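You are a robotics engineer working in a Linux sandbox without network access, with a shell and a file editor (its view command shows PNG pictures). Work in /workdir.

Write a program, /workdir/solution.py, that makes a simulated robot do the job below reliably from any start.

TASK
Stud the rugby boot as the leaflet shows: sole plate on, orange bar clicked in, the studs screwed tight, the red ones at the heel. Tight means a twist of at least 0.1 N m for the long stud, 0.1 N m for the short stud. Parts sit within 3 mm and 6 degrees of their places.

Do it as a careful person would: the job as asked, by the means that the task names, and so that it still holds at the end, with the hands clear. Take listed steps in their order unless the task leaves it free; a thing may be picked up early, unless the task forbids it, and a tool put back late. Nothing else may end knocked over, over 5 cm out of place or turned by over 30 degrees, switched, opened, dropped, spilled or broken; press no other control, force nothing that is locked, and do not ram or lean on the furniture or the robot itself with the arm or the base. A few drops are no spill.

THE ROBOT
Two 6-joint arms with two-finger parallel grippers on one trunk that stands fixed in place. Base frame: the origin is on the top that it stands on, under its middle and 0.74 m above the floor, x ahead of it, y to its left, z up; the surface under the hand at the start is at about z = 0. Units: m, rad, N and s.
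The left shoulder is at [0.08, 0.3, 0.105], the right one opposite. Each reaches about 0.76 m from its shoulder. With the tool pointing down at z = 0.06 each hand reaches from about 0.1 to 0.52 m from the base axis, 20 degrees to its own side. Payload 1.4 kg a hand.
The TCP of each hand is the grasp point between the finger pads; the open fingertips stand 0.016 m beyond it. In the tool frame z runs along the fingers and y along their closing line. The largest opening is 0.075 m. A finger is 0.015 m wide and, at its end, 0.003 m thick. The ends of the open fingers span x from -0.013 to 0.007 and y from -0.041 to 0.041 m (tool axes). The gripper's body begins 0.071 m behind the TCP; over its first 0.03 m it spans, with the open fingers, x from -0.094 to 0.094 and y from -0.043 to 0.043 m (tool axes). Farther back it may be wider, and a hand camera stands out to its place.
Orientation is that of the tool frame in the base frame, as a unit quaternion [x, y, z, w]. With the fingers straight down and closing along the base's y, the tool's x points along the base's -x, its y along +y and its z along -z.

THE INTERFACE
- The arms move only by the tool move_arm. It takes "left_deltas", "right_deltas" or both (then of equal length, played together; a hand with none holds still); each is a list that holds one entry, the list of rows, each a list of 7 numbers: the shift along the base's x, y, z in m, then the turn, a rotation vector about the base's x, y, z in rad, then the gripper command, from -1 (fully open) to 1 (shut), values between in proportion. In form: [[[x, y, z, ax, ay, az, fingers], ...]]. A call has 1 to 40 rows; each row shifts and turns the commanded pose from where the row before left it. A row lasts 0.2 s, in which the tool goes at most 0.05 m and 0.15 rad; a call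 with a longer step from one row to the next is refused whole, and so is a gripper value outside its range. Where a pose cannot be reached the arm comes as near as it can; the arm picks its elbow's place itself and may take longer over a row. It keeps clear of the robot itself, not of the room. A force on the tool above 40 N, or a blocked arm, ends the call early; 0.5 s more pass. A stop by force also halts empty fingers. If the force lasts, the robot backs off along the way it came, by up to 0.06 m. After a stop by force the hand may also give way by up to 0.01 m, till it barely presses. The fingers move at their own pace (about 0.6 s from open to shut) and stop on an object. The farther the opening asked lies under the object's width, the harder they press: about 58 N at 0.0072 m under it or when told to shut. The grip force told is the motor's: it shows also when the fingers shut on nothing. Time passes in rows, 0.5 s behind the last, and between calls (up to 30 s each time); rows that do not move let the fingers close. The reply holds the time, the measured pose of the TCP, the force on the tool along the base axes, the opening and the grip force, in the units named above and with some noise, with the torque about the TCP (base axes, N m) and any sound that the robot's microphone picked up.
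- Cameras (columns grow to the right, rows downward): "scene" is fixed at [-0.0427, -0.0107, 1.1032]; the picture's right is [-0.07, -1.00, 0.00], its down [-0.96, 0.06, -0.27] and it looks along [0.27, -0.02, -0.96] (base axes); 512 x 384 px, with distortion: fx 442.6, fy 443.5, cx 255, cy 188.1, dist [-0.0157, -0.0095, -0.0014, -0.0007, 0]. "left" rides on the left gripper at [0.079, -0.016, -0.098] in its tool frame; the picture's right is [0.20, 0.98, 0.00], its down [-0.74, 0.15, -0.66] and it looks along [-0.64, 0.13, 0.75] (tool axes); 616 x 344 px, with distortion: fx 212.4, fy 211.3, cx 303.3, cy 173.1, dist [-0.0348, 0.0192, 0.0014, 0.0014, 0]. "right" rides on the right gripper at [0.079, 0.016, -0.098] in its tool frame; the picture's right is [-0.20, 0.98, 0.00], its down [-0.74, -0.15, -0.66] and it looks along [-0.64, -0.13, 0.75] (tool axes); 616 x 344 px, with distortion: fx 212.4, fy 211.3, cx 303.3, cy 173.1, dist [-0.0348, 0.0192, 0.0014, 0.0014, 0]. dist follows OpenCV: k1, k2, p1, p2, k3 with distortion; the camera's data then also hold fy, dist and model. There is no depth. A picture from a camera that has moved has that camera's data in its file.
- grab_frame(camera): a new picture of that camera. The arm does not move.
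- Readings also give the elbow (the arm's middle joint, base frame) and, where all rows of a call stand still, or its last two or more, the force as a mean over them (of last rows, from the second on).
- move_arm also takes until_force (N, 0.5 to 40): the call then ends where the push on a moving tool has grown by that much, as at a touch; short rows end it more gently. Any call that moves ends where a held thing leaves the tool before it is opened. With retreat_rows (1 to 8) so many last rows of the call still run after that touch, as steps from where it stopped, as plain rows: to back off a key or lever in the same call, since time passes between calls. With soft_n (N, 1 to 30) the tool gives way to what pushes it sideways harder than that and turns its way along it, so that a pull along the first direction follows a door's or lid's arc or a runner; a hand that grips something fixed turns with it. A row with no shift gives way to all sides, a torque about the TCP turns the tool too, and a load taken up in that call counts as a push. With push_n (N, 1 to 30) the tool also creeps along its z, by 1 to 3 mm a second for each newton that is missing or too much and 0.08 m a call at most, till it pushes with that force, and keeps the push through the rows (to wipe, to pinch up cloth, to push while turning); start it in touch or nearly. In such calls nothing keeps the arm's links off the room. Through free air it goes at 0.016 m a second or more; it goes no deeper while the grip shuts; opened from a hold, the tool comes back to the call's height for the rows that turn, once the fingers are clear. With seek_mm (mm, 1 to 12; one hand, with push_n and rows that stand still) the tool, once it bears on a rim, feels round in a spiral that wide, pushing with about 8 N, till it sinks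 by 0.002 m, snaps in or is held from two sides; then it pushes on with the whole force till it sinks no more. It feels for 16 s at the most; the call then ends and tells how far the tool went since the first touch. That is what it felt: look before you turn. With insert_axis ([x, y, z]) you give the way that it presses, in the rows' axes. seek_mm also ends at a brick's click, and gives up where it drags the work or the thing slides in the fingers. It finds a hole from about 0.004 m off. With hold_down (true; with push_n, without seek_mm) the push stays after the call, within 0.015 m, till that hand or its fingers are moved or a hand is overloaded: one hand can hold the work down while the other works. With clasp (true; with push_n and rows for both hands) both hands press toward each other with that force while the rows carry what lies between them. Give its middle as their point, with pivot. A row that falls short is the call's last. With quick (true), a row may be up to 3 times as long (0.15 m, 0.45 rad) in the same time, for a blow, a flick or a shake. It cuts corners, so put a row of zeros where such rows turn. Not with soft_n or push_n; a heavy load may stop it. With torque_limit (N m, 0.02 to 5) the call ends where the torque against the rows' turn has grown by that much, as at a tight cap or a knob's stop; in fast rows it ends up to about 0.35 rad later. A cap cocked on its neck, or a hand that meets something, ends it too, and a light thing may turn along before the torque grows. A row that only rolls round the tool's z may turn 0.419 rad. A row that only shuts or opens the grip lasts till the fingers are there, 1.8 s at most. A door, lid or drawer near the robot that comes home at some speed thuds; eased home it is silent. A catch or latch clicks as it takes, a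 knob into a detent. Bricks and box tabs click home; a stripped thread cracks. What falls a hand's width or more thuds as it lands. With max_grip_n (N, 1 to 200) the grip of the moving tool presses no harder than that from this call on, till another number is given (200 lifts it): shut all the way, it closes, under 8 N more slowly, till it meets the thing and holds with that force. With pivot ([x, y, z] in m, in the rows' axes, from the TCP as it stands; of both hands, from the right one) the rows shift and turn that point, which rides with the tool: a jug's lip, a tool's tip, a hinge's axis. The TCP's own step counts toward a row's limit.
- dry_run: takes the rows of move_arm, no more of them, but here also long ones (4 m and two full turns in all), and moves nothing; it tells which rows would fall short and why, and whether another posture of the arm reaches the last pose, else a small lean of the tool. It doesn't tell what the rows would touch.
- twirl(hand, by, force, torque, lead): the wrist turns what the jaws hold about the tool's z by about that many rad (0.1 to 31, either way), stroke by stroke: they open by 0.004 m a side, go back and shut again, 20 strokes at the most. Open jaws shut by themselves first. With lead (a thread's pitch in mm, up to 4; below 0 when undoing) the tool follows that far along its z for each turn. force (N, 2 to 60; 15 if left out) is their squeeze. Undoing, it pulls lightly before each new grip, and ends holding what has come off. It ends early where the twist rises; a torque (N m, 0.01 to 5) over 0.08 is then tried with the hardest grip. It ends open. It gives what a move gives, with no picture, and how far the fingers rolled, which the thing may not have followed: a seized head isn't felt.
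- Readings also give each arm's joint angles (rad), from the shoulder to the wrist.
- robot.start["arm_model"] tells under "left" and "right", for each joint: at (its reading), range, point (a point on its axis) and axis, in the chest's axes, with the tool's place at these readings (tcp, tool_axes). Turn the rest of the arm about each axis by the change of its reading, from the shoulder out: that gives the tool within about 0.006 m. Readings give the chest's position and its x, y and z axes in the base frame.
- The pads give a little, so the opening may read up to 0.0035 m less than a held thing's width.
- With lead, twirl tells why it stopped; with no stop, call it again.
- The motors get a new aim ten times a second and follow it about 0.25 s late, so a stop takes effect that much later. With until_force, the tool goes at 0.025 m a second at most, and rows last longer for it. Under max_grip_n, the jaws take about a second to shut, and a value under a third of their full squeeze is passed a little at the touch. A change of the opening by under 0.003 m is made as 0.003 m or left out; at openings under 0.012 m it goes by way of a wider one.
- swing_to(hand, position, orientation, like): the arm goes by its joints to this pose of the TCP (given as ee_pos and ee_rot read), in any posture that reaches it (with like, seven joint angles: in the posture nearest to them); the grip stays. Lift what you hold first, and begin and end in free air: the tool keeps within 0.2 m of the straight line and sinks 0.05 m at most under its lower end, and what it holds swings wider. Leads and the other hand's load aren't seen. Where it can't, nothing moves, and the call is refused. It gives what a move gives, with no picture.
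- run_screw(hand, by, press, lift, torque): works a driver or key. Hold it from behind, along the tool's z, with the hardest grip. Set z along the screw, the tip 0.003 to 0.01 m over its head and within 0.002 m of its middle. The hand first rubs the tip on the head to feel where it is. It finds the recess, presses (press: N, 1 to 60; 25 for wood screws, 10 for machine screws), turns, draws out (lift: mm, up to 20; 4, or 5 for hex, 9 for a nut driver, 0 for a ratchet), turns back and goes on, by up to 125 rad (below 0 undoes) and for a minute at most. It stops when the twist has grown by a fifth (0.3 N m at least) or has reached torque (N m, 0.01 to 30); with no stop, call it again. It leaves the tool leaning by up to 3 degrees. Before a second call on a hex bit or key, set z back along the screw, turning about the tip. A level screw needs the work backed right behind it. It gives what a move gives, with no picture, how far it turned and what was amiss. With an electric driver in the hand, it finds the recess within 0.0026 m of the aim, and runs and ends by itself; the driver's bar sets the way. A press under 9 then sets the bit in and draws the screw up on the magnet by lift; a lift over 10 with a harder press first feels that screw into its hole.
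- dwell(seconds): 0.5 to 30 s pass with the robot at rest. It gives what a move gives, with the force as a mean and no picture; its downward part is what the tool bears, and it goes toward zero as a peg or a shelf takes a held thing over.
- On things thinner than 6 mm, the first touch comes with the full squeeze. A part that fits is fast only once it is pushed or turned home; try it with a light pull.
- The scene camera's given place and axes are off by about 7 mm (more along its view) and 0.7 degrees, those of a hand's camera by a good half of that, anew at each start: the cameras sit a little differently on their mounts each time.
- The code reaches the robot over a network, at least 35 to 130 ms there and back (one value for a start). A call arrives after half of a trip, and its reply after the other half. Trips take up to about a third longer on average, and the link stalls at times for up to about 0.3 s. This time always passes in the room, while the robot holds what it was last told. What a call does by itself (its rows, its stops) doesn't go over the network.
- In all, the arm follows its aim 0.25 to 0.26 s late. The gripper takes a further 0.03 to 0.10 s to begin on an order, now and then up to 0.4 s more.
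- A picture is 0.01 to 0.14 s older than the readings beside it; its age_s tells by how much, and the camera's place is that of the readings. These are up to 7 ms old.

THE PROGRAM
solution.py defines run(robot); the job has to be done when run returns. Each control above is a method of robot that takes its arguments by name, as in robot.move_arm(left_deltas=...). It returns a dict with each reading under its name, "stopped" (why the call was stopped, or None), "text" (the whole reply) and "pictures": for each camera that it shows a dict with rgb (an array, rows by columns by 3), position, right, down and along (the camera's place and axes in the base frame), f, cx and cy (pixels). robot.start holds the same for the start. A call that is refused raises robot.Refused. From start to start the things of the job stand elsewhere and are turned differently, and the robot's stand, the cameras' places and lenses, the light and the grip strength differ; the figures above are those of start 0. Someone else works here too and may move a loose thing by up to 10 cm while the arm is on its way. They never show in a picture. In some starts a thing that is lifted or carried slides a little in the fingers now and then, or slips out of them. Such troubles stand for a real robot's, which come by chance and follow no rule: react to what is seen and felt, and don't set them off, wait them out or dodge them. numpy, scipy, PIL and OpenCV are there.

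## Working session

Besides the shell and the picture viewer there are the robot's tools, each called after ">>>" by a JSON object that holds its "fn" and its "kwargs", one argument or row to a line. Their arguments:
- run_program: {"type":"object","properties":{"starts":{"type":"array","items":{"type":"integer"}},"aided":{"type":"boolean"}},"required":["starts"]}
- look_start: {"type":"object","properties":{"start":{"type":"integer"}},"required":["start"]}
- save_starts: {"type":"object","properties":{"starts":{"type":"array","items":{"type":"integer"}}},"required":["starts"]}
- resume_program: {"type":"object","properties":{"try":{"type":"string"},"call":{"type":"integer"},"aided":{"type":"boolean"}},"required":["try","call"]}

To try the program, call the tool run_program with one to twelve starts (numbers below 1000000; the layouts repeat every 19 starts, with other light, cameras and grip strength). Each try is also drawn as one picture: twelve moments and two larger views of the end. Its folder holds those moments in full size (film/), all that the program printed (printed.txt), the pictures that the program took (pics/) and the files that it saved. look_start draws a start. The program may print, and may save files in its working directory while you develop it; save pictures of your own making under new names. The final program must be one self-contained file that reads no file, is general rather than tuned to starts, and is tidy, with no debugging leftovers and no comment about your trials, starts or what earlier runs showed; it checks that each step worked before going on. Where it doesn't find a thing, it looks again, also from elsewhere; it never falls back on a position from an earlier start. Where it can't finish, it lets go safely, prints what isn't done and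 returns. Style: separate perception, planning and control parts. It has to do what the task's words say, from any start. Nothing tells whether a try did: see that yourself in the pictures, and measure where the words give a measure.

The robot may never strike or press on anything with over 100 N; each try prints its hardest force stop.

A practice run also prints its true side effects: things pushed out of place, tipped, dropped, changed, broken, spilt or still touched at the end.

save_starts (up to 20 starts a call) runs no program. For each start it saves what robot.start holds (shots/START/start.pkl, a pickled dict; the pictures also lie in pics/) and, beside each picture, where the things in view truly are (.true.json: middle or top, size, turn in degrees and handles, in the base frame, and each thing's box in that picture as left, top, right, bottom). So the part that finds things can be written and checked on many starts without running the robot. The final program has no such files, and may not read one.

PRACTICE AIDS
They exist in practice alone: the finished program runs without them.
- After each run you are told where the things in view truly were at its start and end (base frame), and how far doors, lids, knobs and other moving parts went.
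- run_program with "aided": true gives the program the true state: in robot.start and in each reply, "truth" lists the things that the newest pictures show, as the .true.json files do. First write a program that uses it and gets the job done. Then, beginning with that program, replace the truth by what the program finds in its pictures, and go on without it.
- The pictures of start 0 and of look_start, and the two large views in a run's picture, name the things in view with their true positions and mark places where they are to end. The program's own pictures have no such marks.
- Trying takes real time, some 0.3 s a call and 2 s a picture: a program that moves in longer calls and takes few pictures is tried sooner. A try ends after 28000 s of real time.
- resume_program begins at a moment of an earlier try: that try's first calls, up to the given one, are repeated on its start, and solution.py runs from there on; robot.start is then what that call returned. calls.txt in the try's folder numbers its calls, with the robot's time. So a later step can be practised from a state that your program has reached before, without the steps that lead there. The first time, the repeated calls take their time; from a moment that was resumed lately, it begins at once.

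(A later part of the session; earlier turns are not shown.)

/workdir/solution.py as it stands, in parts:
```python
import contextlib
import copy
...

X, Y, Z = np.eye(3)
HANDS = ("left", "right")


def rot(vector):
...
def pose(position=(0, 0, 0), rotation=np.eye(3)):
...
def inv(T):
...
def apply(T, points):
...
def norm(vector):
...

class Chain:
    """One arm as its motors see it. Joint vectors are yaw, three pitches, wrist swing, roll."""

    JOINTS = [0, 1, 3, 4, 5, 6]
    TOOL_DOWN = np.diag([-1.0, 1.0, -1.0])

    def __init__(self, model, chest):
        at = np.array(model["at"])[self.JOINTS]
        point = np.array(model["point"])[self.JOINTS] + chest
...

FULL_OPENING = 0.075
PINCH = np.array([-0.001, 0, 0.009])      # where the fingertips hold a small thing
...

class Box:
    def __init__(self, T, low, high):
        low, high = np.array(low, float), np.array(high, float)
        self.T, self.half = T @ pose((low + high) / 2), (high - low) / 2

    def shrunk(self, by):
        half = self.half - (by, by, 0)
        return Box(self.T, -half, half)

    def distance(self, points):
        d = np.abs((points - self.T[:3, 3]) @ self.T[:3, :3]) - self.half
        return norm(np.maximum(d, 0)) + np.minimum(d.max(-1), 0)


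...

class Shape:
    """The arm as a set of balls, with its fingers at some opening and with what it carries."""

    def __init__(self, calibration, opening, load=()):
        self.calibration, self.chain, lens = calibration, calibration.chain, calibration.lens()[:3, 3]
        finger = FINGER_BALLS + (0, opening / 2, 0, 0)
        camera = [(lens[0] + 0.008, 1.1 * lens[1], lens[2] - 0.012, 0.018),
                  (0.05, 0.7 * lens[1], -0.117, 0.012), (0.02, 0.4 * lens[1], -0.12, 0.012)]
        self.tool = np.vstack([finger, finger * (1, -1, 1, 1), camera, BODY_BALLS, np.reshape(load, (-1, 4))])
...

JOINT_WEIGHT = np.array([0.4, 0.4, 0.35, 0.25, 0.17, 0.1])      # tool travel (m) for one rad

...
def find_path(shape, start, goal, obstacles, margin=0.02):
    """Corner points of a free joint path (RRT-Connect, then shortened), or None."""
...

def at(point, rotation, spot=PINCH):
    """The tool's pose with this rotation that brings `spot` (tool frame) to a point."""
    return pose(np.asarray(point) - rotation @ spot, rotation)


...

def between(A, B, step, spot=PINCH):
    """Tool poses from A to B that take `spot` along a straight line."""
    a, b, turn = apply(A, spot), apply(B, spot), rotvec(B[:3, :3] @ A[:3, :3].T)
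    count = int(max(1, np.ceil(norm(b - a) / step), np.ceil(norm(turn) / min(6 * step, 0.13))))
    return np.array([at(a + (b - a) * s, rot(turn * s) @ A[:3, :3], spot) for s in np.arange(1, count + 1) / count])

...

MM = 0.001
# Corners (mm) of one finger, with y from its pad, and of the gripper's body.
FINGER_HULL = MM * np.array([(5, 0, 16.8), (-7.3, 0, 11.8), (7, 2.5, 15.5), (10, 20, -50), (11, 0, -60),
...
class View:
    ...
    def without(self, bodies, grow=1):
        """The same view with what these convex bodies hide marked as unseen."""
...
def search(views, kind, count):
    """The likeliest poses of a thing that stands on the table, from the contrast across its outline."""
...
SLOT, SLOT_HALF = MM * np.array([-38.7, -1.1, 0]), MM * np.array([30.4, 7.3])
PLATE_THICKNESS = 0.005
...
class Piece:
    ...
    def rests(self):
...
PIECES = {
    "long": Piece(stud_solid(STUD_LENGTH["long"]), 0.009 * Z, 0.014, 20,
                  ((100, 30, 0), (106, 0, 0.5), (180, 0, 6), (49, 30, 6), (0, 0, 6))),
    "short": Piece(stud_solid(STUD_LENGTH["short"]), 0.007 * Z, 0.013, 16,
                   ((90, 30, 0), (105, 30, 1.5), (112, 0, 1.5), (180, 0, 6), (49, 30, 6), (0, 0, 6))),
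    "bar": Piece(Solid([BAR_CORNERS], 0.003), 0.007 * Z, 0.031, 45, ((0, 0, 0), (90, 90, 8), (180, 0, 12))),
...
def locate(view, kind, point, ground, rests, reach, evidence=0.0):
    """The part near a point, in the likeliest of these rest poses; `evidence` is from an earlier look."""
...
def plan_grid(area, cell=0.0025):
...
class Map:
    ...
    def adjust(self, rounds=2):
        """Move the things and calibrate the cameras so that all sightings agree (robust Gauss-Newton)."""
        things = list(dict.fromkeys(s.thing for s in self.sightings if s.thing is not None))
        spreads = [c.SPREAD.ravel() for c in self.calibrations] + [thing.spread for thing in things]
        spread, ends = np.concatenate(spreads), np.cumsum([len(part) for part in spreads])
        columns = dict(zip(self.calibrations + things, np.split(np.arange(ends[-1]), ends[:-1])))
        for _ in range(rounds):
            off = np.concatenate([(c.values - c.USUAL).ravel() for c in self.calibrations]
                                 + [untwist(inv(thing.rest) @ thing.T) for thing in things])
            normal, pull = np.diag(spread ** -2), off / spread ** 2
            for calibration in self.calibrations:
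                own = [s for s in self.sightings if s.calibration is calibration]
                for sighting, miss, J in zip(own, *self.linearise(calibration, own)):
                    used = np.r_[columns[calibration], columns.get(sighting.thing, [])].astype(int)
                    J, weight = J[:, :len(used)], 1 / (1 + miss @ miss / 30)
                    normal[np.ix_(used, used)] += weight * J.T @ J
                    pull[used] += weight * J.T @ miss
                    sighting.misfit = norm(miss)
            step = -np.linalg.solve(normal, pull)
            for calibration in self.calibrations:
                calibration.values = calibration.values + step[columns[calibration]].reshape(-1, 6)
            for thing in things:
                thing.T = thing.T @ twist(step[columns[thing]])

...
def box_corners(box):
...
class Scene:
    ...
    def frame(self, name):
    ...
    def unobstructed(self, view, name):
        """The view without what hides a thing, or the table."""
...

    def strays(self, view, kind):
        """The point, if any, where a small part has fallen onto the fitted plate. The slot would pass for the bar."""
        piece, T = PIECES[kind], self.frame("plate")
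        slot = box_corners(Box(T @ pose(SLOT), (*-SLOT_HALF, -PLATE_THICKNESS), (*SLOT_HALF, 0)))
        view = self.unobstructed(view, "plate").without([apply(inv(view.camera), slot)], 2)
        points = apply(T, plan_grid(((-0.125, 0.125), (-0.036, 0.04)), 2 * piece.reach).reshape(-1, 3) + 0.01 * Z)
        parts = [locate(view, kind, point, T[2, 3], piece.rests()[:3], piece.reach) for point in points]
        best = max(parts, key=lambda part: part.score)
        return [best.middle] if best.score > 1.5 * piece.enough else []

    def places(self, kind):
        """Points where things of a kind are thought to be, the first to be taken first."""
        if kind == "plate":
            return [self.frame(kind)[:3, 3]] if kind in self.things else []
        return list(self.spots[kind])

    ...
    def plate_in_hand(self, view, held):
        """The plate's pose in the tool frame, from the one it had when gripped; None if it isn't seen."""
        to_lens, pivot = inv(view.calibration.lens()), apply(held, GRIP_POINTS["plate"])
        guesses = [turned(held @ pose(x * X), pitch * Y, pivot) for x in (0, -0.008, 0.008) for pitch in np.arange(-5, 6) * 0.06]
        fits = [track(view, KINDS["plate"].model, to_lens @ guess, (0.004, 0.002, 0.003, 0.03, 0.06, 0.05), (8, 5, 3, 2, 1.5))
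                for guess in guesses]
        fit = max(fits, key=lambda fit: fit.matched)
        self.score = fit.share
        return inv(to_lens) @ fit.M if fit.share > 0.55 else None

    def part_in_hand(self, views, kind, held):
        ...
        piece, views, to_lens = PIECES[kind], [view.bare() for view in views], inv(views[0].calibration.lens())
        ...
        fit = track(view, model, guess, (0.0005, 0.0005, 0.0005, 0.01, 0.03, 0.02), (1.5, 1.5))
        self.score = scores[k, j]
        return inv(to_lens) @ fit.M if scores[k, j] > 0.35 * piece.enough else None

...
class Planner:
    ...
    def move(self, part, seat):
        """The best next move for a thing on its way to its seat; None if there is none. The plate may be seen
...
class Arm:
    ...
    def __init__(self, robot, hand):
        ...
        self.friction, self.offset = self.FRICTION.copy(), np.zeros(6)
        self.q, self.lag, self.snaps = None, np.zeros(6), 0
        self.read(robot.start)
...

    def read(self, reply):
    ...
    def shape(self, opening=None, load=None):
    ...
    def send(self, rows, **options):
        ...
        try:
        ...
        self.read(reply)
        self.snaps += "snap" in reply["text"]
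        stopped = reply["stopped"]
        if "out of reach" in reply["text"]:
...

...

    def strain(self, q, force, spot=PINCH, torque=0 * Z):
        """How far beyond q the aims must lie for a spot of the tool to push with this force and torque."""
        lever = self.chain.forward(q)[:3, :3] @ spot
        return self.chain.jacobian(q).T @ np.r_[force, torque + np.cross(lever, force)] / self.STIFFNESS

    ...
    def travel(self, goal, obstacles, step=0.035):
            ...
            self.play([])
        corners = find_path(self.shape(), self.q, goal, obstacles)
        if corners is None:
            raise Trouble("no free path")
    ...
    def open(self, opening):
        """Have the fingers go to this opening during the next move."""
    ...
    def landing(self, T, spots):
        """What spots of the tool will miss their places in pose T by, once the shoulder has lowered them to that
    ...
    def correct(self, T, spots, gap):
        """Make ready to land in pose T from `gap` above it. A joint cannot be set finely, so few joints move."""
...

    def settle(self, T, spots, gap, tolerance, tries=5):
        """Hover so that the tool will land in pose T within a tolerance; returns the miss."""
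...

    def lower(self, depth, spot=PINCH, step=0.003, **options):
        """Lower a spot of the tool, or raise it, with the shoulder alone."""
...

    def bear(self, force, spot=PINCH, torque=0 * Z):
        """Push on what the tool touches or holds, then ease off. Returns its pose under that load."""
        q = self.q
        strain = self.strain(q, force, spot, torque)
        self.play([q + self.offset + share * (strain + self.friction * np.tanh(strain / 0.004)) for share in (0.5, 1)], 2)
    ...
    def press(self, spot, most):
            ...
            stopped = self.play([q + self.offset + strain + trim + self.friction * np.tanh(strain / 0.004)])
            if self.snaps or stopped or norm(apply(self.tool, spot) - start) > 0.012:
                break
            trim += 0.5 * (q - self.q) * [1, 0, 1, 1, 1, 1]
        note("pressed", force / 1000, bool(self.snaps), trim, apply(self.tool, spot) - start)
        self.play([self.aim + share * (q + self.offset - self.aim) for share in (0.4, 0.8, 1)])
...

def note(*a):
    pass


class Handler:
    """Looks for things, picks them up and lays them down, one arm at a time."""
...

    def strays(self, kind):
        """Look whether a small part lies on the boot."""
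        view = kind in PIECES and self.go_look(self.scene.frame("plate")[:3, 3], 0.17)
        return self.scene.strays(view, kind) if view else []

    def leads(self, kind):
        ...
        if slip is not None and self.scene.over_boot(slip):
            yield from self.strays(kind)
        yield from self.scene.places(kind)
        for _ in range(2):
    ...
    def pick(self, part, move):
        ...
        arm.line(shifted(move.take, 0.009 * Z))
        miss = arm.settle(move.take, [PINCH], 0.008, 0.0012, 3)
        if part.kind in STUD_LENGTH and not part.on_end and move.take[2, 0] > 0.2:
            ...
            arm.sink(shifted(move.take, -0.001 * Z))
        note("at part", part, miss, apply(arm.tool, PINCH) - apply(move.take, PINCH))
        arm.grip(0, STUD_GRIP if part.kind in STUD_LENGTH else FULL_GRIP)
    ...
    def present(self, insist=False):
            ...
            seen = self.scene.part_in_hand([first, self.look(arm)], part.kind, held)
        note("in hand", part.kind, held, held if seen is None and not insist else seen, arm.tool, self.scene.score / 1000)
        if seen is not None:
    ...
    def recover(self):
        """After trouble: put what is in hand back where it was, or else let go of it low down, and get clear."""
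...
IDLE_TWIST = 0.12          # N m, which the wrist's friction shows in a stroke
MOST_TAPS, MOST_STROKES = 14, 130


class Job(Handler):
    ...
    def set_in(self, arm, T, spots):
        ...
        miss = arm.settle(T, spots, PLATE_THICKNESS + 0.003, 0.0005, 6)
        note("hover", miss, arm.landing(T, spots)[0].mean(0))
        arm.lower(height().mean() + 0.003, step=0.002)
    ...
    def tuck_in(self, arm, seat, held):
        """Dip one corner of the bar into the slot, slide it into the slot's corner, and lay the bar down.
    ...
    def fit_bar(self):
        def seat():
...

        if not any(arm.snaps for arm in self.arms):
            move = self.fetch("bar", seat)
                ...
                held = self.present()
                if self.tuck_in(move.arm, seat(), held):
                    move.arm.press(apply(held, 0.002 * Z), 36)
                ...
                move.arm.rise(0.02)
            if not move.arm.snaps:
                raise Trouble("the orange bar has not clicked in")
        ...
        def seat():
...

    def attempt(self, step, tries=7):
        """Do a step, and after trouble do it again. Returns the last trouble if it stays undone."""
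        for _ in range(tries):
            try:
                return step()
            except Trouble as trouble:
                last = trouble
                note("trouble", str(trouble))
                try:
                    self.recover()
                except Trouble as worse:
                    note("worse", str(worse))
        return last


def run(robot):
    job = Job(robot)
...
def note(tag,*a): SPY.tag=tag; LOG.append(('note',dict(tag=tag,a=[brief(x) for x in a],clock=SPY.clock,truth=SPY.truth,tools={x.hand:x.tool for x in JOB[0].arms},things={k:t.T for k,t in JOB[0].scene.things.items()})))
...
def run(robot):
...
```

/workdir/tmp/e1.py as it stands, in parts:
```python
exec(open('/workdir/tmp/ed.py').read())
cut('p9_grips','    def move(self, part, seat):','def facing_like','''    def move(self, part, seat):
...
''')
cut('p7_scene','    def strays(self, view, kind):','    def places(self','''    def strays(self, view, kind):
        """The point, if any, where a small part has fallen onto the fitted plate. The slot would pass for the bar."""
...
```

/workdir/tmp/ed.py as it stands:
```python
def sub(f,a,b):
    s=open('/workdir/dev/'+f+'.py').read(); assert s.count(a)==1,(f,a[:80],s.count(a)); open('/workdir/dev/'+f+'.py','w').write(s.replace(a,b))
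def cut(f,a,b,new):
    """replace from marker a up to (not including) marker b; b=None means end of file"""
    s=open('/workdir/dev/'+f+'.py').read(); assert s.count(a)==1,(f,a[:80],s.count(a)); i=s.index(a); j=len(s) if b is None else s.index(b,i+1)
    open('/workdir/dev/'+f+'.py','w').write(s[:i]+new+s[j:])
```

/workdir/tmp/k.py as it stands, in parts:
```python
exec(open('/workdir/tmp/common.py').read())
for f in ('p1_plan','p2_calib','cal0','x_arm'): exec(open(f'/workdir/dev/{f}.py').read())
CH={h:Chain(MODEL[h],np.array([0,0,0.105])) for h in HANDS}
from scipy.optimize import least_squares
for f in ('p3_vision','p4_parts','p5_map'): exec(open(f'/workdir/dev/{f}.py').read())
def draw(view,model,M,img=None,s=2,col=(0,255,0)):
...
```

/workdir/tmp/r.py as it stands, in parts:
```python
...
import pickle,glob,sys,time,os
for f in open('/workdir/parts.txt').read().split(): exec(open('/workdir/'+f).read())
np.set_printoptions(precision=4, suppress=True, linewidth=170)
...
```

```bash
cd /workdir && cp -r dev tmp/dev_046 && cat > tmp/e2.py <<'E'
exec(open('/workdir/tmp/ed.py').read())
import re
def rd(f): return open(f'/workdir/dev/{f}.py').read()
def wr(f,s): open(f'/workdir/dev/{f}.py','w').write(s)
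def head(t): return '\n\n# '+'='*86+'\n# '+t+'\n# '+'='*86+'\n'
def take(s,a,b):
    i=s.index(a); j=len(s) if b is None else s.index(b,i+1); return s[i:j]

# --- strays
cut('p7_scene','    def strays(self, view, kind):','    def places(self','''    def strays(self, view, kind, clearness):
        """The point, if any, where a small part shows this clearly on the fitted plate. The slot would pass for the bar."""
        piece, T = PIECES[kind], self.frame("plate")
        slot = box_corners(Box(T @ pose(SLOT), (*-SLOT_HALF, -PLATE_THICKNESS), (*SLOT_HALF, 0)))
        view = self.unobstructed(view, "plate").without([apply(inv(view.camera), slot)], 2)
        points = apply(T, plan_grid(((-0.125, 0.125), (-0.036, 0.04)), 2 * piece.reach).reshape(-1, 3) + 0.01 * Z)
        parts = [locate(view, kind, point, T[2, 3], piece.rests()[:3], piece.reach) for point in points]
        best = max(parts, key=lambda part: part.score)
        return [best.middle] if best.score > clearness * piece.enough else []

''')
sub('p8_job','def strays(self, kind):','def strays(self, kind, clearness):')
sub('p8_job','self.scene.strays(view, kind) if','self.scene.strays(view, kind, clearness) if')
sub('p8_job','''            yield from self.strays(kind)
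        yield from self.scene.places''','''            yield from self.strays(kind, 1.5)
        yield from self.scene.places''')
sub('p8_job','        yield from self.strays(kind)\n','        yield from self.strays(kind, 1)\n')

# --- a bar that has snapped in is no longer carried
sub('p6_arm','self.q, self.lag, self.snaps = None, np.zeros(6), 0','self.q, self.lag, self.snapped = None, np.zeros(6), False')
sub('p6_arm','''        self.snaps += "snap" in reply["text"]
''','''        if "snap" in reply["text"]:
            self.snapped, self.load = True, ()          # what has snapped into place is no longer carried
''')
sub('p6_arm','if self.snaps or stopped','if self.snapped or stopped')
sub('p6_arm','bool(self.snaps)','self.snapped')
sub('p8_job','any(arm.snaps for','any(arm.snapped for')
sub('p8_job','if self.tuck_in(move.arm, seat(), held):','if self.tuck_in(move.arm, seat(), held) or move.arm.snapped:')
sub('p8_job','if not move.arm.snaps:','if not move.arm.snapped:')
sub('p6_arm','''        corners = find_path(self.shape(), self.q, goal, obstacles)
''','''        corners = None if np.isnan(goal).any() else find_path(self.shape(), self.q, goal, obstacles)
''')

# --- leftovers
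sub('p7_scene','        self.score = fit.share\n','')
sub('p7_scene','        self.score = scores[k, j]\n','')
sub('p8_job',', arm.tool, self.scene.score / 1000)',', arm.tool)')
sub('p5_map','                    sighting.misfit = norm(miss)\n','')
sub('p6_arm','''    def strain(self, q, force, spot=PINCH, torque=0 * Z):
        """How far beyond q the aims must lie for a spot of the tool to push with this force and torque."""''','''    def strain(self, q, force, spot=PINCH):
        """How far beyond q the aims must lie for a spot of the tool to push with this force."""''')
sub('p6_arm','np.r_[force, torque + np.cross(lever, force)]','np.r_[force, np.cross(lever, force)]')
sub('p6_arm','def bear(self, force, spot=PINCH, torque=0 * Z):','def bear(self, force):')
sub('p6_arm','strain = self.strain(q, force, spot, torque)','strain = self.strain(q, force)')
cut('p6_arm','    def settle(self','    def lower(self','''    def settle(self, T, spots, gap, tolerance, tries):
        """Hover so that the tool will land in pose T within a tolerance."""
        for _ in range(tries):
            miss = norm(self.landing(T, spots)[0] * (1, 1, 0.4)).max()
            height = (apply(self.tool, spots) - apply(T, spots))[:, 2].mean()
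            if miss < tolerance and abs(height - gap) < 0.003:
                break
            self.correct(T, spots, gap)

''')
s=rd('p8_job')
s=s.replace('miss = arm.settle(','arm.settle(').replace('note("at part", part, miss, ','note("at part", part, ').replace('note("hover", miss, arm','note("hover", arm')
s=re.sub(r'        def where\(\).*\n','',s); s=re.sub(r' +note\(.*where\(\).*\n','',s)
wr('p8_job',s)
cut('p8_job','    def attempt(self','def run(robot):','''    def attempt(self, step, tries=7):
        """Do a step, and after trouble do it again. Returns the last trouble if it stays undone."""
        for _ in range(tries):
            try:
                return step()
            except MISHAPS as trouble:
                last = trouble
                note("trouble", str(trouble))
                with contextlib.suppress(*MISHAPS):
                    self.recover()
        return last


''')
sub('p8_job','''MOST_TAPS, MOST_STROKES = 14, 130
''','''MOST_TAPS, MOST_STROKES = 14, 130
MISHAPS = (Trouble, ValueError, LookupError)          # a fit or a plan may come to nothing, too
''')

# --- sections: geometry, the robot's model, perception, planning, control
g,p,c=rd('p0_geom'),rd('p1_plan'),rd('p2_calib')
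doc='''"""Studs a rugby boot: sole plate on, orange bar clicked in, two red heel studs and four grey studs screwed tight.

Perception finds the things by their edges and calibrates the soft arms from the same pictures. Planning picks
viewpoints, grips and free paths. Control does the steps one by one, checks each, and repeats one that fails.
"""
'''
geom=doc+take(g,'import contextlib','class Chain:')+take(p,'class Box:','MAST =').rstrip()+'\n'
geom=geom.replace('X, Y, Z = np.eye(3)\nHANDS = ("left", "right")\n','X, Y, Z = np.eye(3)\nMM = 0.001\n')
model=(head("The robot's model")+'\nHANDS = ("left", "right")\n'+take(p,'FULL_OPENING =','\n\nclass Box:')+take(p,'MAST =','class Shape:')
  +take(p,'def at(point','def between(')+take(g,'class Chain:',None).rstrip()+'\n\n\n'+c.strip()+'\n\n\n'+take(p,'class Shape:','JOINT_WEIGHT =').rstrip()+'\n')
paths=head('Planning: paths')+'\n'+take(p,'JOINT_WEIGHT =','def at(point')+take(p,'def between(',None).rstrip()+'\n'
wr('p0_geom',geom); wr('p2_calib',model); wr('p1_plan',paths)
sub('p3_vision','MM = 0.001\n','')
open('/workdir/parts.txt','w').write(' '.join(f'dev/{n}.py' for n in 'p0_geom p2_calib p3_vision p4_parts p4b_spots p5_map p7_scene p1_plan p9_grips p6_arm p8_job'.split())+'\n')
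E
python tmp/e2.py && cat > final.py <<'E'
# builds the final solution.py from the parts, without the debug notes
import re,ast
s=''.join(open('/workdir/'+f).read() for f in open('/workdir/parts.txt').read().split())
s=s.replace('def note(*a):\n    pass\n\n\n','')
s=re.sub(r'(?m)^ +note\(.*\)\n','',s)
s=re.sub(r'\n+(# =+\n# [^\n]*\n# =+\n)\n*(class |def |@)',r'\n\n\n\1\n\n\2',s)
s=re.sub(r'\n+(# =+\n# [^\n]*\n# =+\n)\n*(?=[A-Z#])',r'\n\n\n\1\n',s)
s=re.sub(r'\n{4,}','\n\n\n',s)
assert not re.search(r'\bnote\(',s); ast.parse(s)
open('/workdir/solution.py','w').write(s); print(len(s.split('\n')),'lines')
E
./mk && python final.py && cat > tmp/lint.py <<'E'
import ast,collections,re
src=open('/workdir/solution.py').read(); T=ast.parse(src)
loads=collections.Counter()
for n in ast.walk(T):
    if isinstance(n,ast.Name) and isinstance(n.ctx,ast.Load): loads[n.id]+=1
    if isinstance(n,ast.Attribute) and isinstance(n.ctx,ast.Load): loads[n.attr]+=1
for n in ast.walk(T):
    if isinstance(n,(ast.FunctionDef,ast.ClassDef)) and not loads[n.name] and not n.name.startswith('__'): print('unused def',n.name)
    if isinstance(n,ast.Attribute) and isinstance(n.ctx,ast.Store) and not loads[n.attr]: print('unused attr',n.attr,n.lineno)
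    if isinstance(n,(ast.Import,ast.ImportFrom)):
        for a in n.names:
            if not loads[a.asname or a.name]: print('unused import',a.name)
    if isinstance(n,ast.FunctionDef):
        L={m.id for m in ast.walk(n) if isinstance(m,ast.Name) and isinstance(m.ctx,ast.Load)}
        for m in ast.walk(n):
            if isinstance(m,ast.Name) and isinstance(m.ctx,ast.Store) and m.id not in L and m.id!='_': print('unused local',n.name,m.id,m.lineno)
        for a in n.args.args:
            if a.arg not in L and a.arg!='self': print('unused arg',n.name,a.arg)
for n in T.body:
    if isinstance(n,ast.Assign):
        for m in ast.walk(n):
            if isinstance(m,ast.Name) and isinstance(m.ctx,ast.Store) and not loads[m.id]: print('unused global',m.id)
import builtins
defined={m.id for m in ast.walk(T) if isinstance(m,ast.Name) and isinstance(m.ctx,ast.Store)}|{n.name for n in ast.walk(T) if isinstance(n,(ast.FunctionDef,ast.ClassDef,ast.ExceptHandler))}|{a.arg for a in ast.walk(T) if isinstance(a,ast.arg)}|{a.asname or a.name for a in ast.walk(T) if isinstance(a,ast.alias)}|set(dir(builtins))
print('undefined',{m.id for m in ast.walk(T) if isinstance(m,ast.Name)}-defined)
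print('long',[(i+1,len(l)) for i,l in enumerate(src.split('\n')) if len(l)>125])
E
python tmp/lint.py; sed -n 1,150p solution.py
```

```text
2346 lines
unused def run
unused arg camera q
unused arg camera lag
unused arg seen_from eye
undefined set()
long [(147, 131), (866, 127), (885, 131), (1181, 129), (1184, 136), (1198, 129), (1199, 126), (1205, 128), (1209, 127), (1349, 126), (1398, 126), (1403, 129), (1405, 129), (1470, 127), (1538, 133), (1583, 129), (1734, 126), (2190, 133), (2335, 127)]
"""Studs a rugby boot: sole plate on, orange bar clicked in, two red heel studs and four grey studs screwed tight.

Perception finds the things by their edges and calibrates the soft arms from the same pictures. Planning picks
viewpoints, grips and free paths. Control does the steps one by one, checks each, and repeats one that fails.
"""
import contextlib
import copy
import functools
import itertools
from dataclasses import dataclass

import cv2
import numpy as np
from scipy.spatial import ConvexHull
from scipy.spatial.transform import Rotation


# ======================================================================================
# Geometry
# ======================================================================================

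X, Y, Z = np.eye(3)
MM = 0.001


def rot(vector):
    return Rotation.from_rotvec(vector).as_matrix()


def rotvec(matrix):
    return Rotation.from_matrix(matrix).as_rotvec()


def pose(position=(0, 0, 0), rotation=np.eye(3)):
    T = np.eye(4)
    T[:3, :3], T[:3, 3] = rotation, position
    return T


def twist(vector):
    """The pose made of a shift (first three numbers) and a rotation vector (last three)."""
    return pose(vector[:3], rot(vector[3:6]))


def untwist(T):
    return np.concatenate([T[..., :3, 3], rotvec(T[..., :3, :3])], axis=-1)


def flat_pose(x, y, yaw, z=0.0):
    return pose((x, y, z), rot(yaw * Z))


def inv(T):
    return np.linalg.inv(T)


def apply(T, points):
    return np.asarray(points, float) @ T[:3, :3].T + T[:3, 3]


def shifted(T, shift):
    return pose(T[:3, 3] + shift, T[:3, :3])


def turned(T, vector, centre):
    R = rot(vector)
    return pose(centre + R @ (T[:3, 3] - centre), R @ T[:3, :3])


def heading(vector):
    return float(np.arctan2(vector[1], vector[0]))


def direction(angle):
    return np.array([np.cos(angle), np.sin(angle), 0.0])


def wrap(angle, period=2 * np.pi):
    return (angle + period / 2) % period - period / 2


def norm(vector):
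    return np.linalg.norm(vector, axis=-1)


def tool_axes(yaw, lean=0.0):
    """Tool pointing down with its camera facing `yaw`; a positive lean lowers the camera."""
    return rot(yaw * Z) @ rot(-lean * Y) @ np.diag([-1.0, 1.0, -1.0])


def spin(axis, angles):
    """Rotation matrices about one base axis (0, 1 or 2) for an array of angles."""
    i, j = (axis + 1) % 3, (axis + 2) % 3
    R = np.zeros(np.shape(angles) + (3, 3))
    R[..., axis, axis] = 1
    R[..., i, i] = R[..., j, j] = np.cos(angles)
    R[..., j, i] = np.sin(angles)
    R[..., i, j] = -np.sin(angles)
    return R


class Box:
    def __init__(self, T, low, high):
        low, high = np.array(low, float), np.array(high, float)
        self.T, self.half = T @ pose((low + high) / 2), (high - low) / 2

    def shrunk(self, by):
        half = self.half - (by, by, 0)
        return Box(self.T, -half, half)

    def distance(self, points):
        d = np.abs((points - self.T[:3, 3]) @ self.T[:3, :3]) - self.half
        return norm(np.maximum(d, 0)) + np.minimum(d.max(-1), 0)


class Balls:
    def __init__(self, centres, radii):
        self.centres, self.radii = np.reshape(centres, (-1, 3)), np.asarray(radii, float)

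    def distance(self, points):
        flat = points.reshape(-1, 3)
        square = (flat ** 2).sum(1)[:, None] - 2 * flat @ self.centres.T + (self.centres ** 2).sum(1)
        return (np.sqrt(np.maximum(square, 0)) - self.radii).min(1).reshape(points.shape[:-1])


# ======================================================================================
# The robot's model
# ======================================================================================

HANDS = ("left", "right")
FULL_OPENING = 0.075
PINCH = np.array([-0.001, 0, 0.009])      # where the fingertips hold a small thing
TIP_CORNERS = np.array([(0.005, 0, 0.0168), (-0.0073, 0, 0.0118)])
TIP_HEEL = np.array([-0.012, 0, 0.013])     # what meets the table first when the tool leans back
# Balls (x, y, z, radius) in the tool frame; a finger's y counts from its pad.
FINGER_BALLS = np.array([
    (0.004, 0.0015, 0.014, 0.002), (-0.005, 0.0015, 0.0105, 0.002), (0.003, 0.002, 0.003, 0.004),
    (-0.011, 0.002, 0.003, 0.004), (-0.020, 0.003, -0.005, 0.005), (0.002, 0.004, -0.010, 0.006),
    (-0.031, 0.004, -0.016, 0.006), (-0.001, 0.007, -0.025, 0.008), (-0.044, 0.006, -0.029, 0.008),
    (-0.003, 0.010, -0.045, 0.012), (-0.064, 0.009, -0.046, 0.010), (-0.092, 0.011, -0.062, 0.012),
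    (-0.020, 0.008, -0.032, 0.011), (-0.035, 0.011, -0.052, 0.014)])
BODY_BALLS = np.array(
    [(x, y, -0.073, 0.016) for x in (-0.088, -0.06, -0.03, -0.004) for y in (-0.034, 0, 0.034)]
    + [(-0.044, 0, z, 0.035) for z in (-0.105, -0.14, -0.175)] + [(-0.09, 0, -0.098, 0.02)])
MAST = Box(pose(), (-0.1, -0.045, 0), (0.04, 0.045, 1.2))
FOOT = [Box(flat_pose(0, 0, yaw), (-0.051, -0.021, 0), (0.051, 0.021, 0.045)) for yaw in np.arange(4) * np.pi / 4]
CLAMPS = [Box(pose((0.06, y, 0)), (-x, -0.108, 0), (x, 0.108, z)) for y in (-0.3, 0.3) for x, z in ((0.046, 0.02), (0.037, 0.058))]
GUARD = 0.003          # what the robot keeps between its hand and its body, going by its motors
```

```bash
cd /workdir && for f in $(cat parts.txt); do awk -v f=$f 'length>120 && $0 !~ /^ +note\(/ {print f":"NR":"$0}' $f; done
```

```text
dev/p2_calib.py:24:CLAMPS = [Box(pose((0.06, y, 0)), (-x, -0.108, 0), (x, 0.108, z)) for y in (-0.3, 0.3) for x, z in ((0.046, 0.02), (0.037, 0.058))]
dev/p3_vision.py:96:    """Points on edges, the stretch of edge that each stands for, and the colour by which its left outshines its right."""
dev/p3_vision.py:132:    return Edges(points.reshape(-1, 3), np.tile(np.cross(out, Z), (len(centres), 1)) * 2 * np.pi * radius / count, colour)
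dev/p4b_spots.py:99:    fit = track(view, Placed(piece.model, rest), to_camera @ place, (0.002, 0.002, 0.0003, 0.01, 0.01, 0.08), (2, 1.5, 1.5))
dev/p4b_spots.py:115:    return np.dstack([strong * (1 - orange), 0.6 * ramp(-ruddy - yellow, 0.04, 0.25) * ramp(bright, -0.2, 0), strong * orange])
dev/p4b_spots.py:119:    return np.stack(np.meshgrid(*(np.arange(low, high, cell) for low, high in area), [0.0], indexing="ij"), axis=-1)[:, :, 0]
dev/p4b_spots.py:123:    """For each kind of small part, the points of a plan grid where its colour shows and how clearly, the clearest first."""
dev/p4b_spots.py:134:    for kind, colour, rivals, size in (("long", red, orange, 2), ("short", grey, 0.15 * (sight < 0.13), 2), ("bar", orange, 0, 4)):
dev/p5_map.py:62:        q, lag, back, whiten = (np.array([getattr(s, name) for s in sightings]) for name in ("q", "lag", "back", "whiten"))
dev/p7_scene.py:66:        hiding = {"leaflet": ("boot",), "table": ("boot", "leaflet", "plate", *self.fixtures)}.get(name, ("boot", "leaflet"))
dev/p7_scene.py:181:        """The point, if any, where a small part shows this clearly on the fitted plate. The slot would pass for the bar."""
dev/p7_scene.py:201:            self.spots[kind] = [spot for spot in self.spots[kind] if norm((spot - point)[:2]) > PIECES[kind].radius + 0.004]
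dev/p7_scene.py:215:            return Part(kind, T, apply(T, GRIP_POINTS[kind] * (1, 1, 0))[2] - PLATE_THICKNESS) if kind in self.in_sight else None
dev/p7_scene.py:218:            near = [spot for spot, _ in self.spots_in([view], point[:2, None] + (-0.12, 0.12))[kind] if norm((spot - point)[:2]) < 0.02]
dev/p7_scene.py:221:        part = locate(view, kind, point, float(self.ground(point)), rests, piece.reach, earlier.evidence if earlier else 0)
dev/p7_scene.py:232:        guesses = [turned(held @ pose(x * X), pitch * Y, pivot) for x in (0, -0.008, 0.008) for pitch in np.arange(-5, 6) * 0.06]
dev/p7_scene.py:233:        fits = [track(view, KINDS["plate"].model, to_lens @ guess, (0.004, 0.002, 0.003, 0.03, 0.06, 0.05), (8, 5, 3, 2, 1.5))
dev/p7_scene.py:239:        """A small part's pose in the tool frame, or None. It keeps its place in the pictures, and what lies behind does not."""
dev/p7_scene.py:243:        pitches, slides = np.arange(-12, 13) * (0.04 if kind in STUD_LENGTH else 0.004), np.repeat(np.arange(-20, 21) * 0.7, 3)
dev/p9_grips.py:34:    """A stud in its hole: a yaw at which the fingers face its flats, how far they have turned it, and how often missed it."""
dev/p9_grips.py:83:        ways = [(slide * X + (0.013 * abs(roll) - 0.005) * Z, yaw + skew, roll, usual, 8 * abs(slide) + abs(roll) + abs(skew))
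dev/p9_grips.py:84:                for slide in (0, -0.02, 0.02) for yaw in (0, np.pi) for skew in (0, -0.25, 0.25) for roll in (0, -0.2, 0.2)]
dev/p9_grips.py:88:        ways = [(0.015 * abs(roll) * Z - 0.002 * X + slide * direction(yaw), yaw, roll, usual + 0.008 * (abs(np.sin(yaw)) > 0.6),
dev/p9_grips.py:90:                for yaw in np.radians(np.arange(0, 360, 15)) for roll in 0.15 * np.arange(-2, 3) for slide in (0, -0.004, 0.004)]
dev/p9_grips.py:106:                found.append((take, 0.072 if part.kind == "bar" else OPENINGS[part.kind], 1.35 - abs(leans[0] - leans[1]),
dev/p9_grips.py:131:        foot = [top - depth * Z for top in (other.chain.base, other.chain.frames(q)[0][0]) for depth in (0, 0.025, 0.05)]
dev/p9_grips.py:155:        poses = np.array([at(point, tool_axes(yaw, lean), spot) for spot in spots for yaw in YAWS[::2] for lean in LEANS[::2]])
dev/p9_grips.py:172:        tools = np.array([[at(hole + ENTERED * Z + STUD_PINCH, tool_axes(yaw, lean)) for yaw in YAWS] for lean in LEANS])
dev/p9_grips.py:223:            free = (np.min([obstacle.distance(rims) for obstacle in obstacles], axis=0) > room) & self.scene.on_bench(rims, 2 * room)
dev/p9_grips.py:228:        """The best move that takes a thing by one of these grips to one of these places, which have merits of their own."""
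dev/p9_grips.py:268:            moves = [move for move in (self.tippings(part) if part.upset else self.moves(part, seat)) if move and move.merit > 0]
dev/p6_arm.py:95:        """Go through joint aims, one a row, and stand still for `rest` rows. Returns why the robot stopped early, or None."""
dev/p6_arm.py:208:            scatter = self.SCATTER * moved * (1 + (step * self.lag < 0) * [1, 0, 0.3, 0.3, 0.3, 0.3] + (abs(step) < 0.003))
dev/p6_arm.py:243:        self.play([q + self.offset + share * (strain + self.friction * np.tanh(strain / 0.004)) for share in (0.5, 1)], 2)
dev/p8_job.py:297:            return seat @ at(corner + MM * np.array([-end * inward[0], -side * inward[1], height]), R, corner) @ inv(held)
dev/p8_job.py:309:            arm.follow(between(last, T, 0.002 if shape[2] == 0.18 and shape[3] else 0.004, corner), push=push - 1.5 * Z, spot=corner)
dev/p8_job.py:463:    steps = [("find the boot", job.survey), ("put the sole plate on", job.fit_plate), ("click the orange bar in", job.fit_bar)]
```

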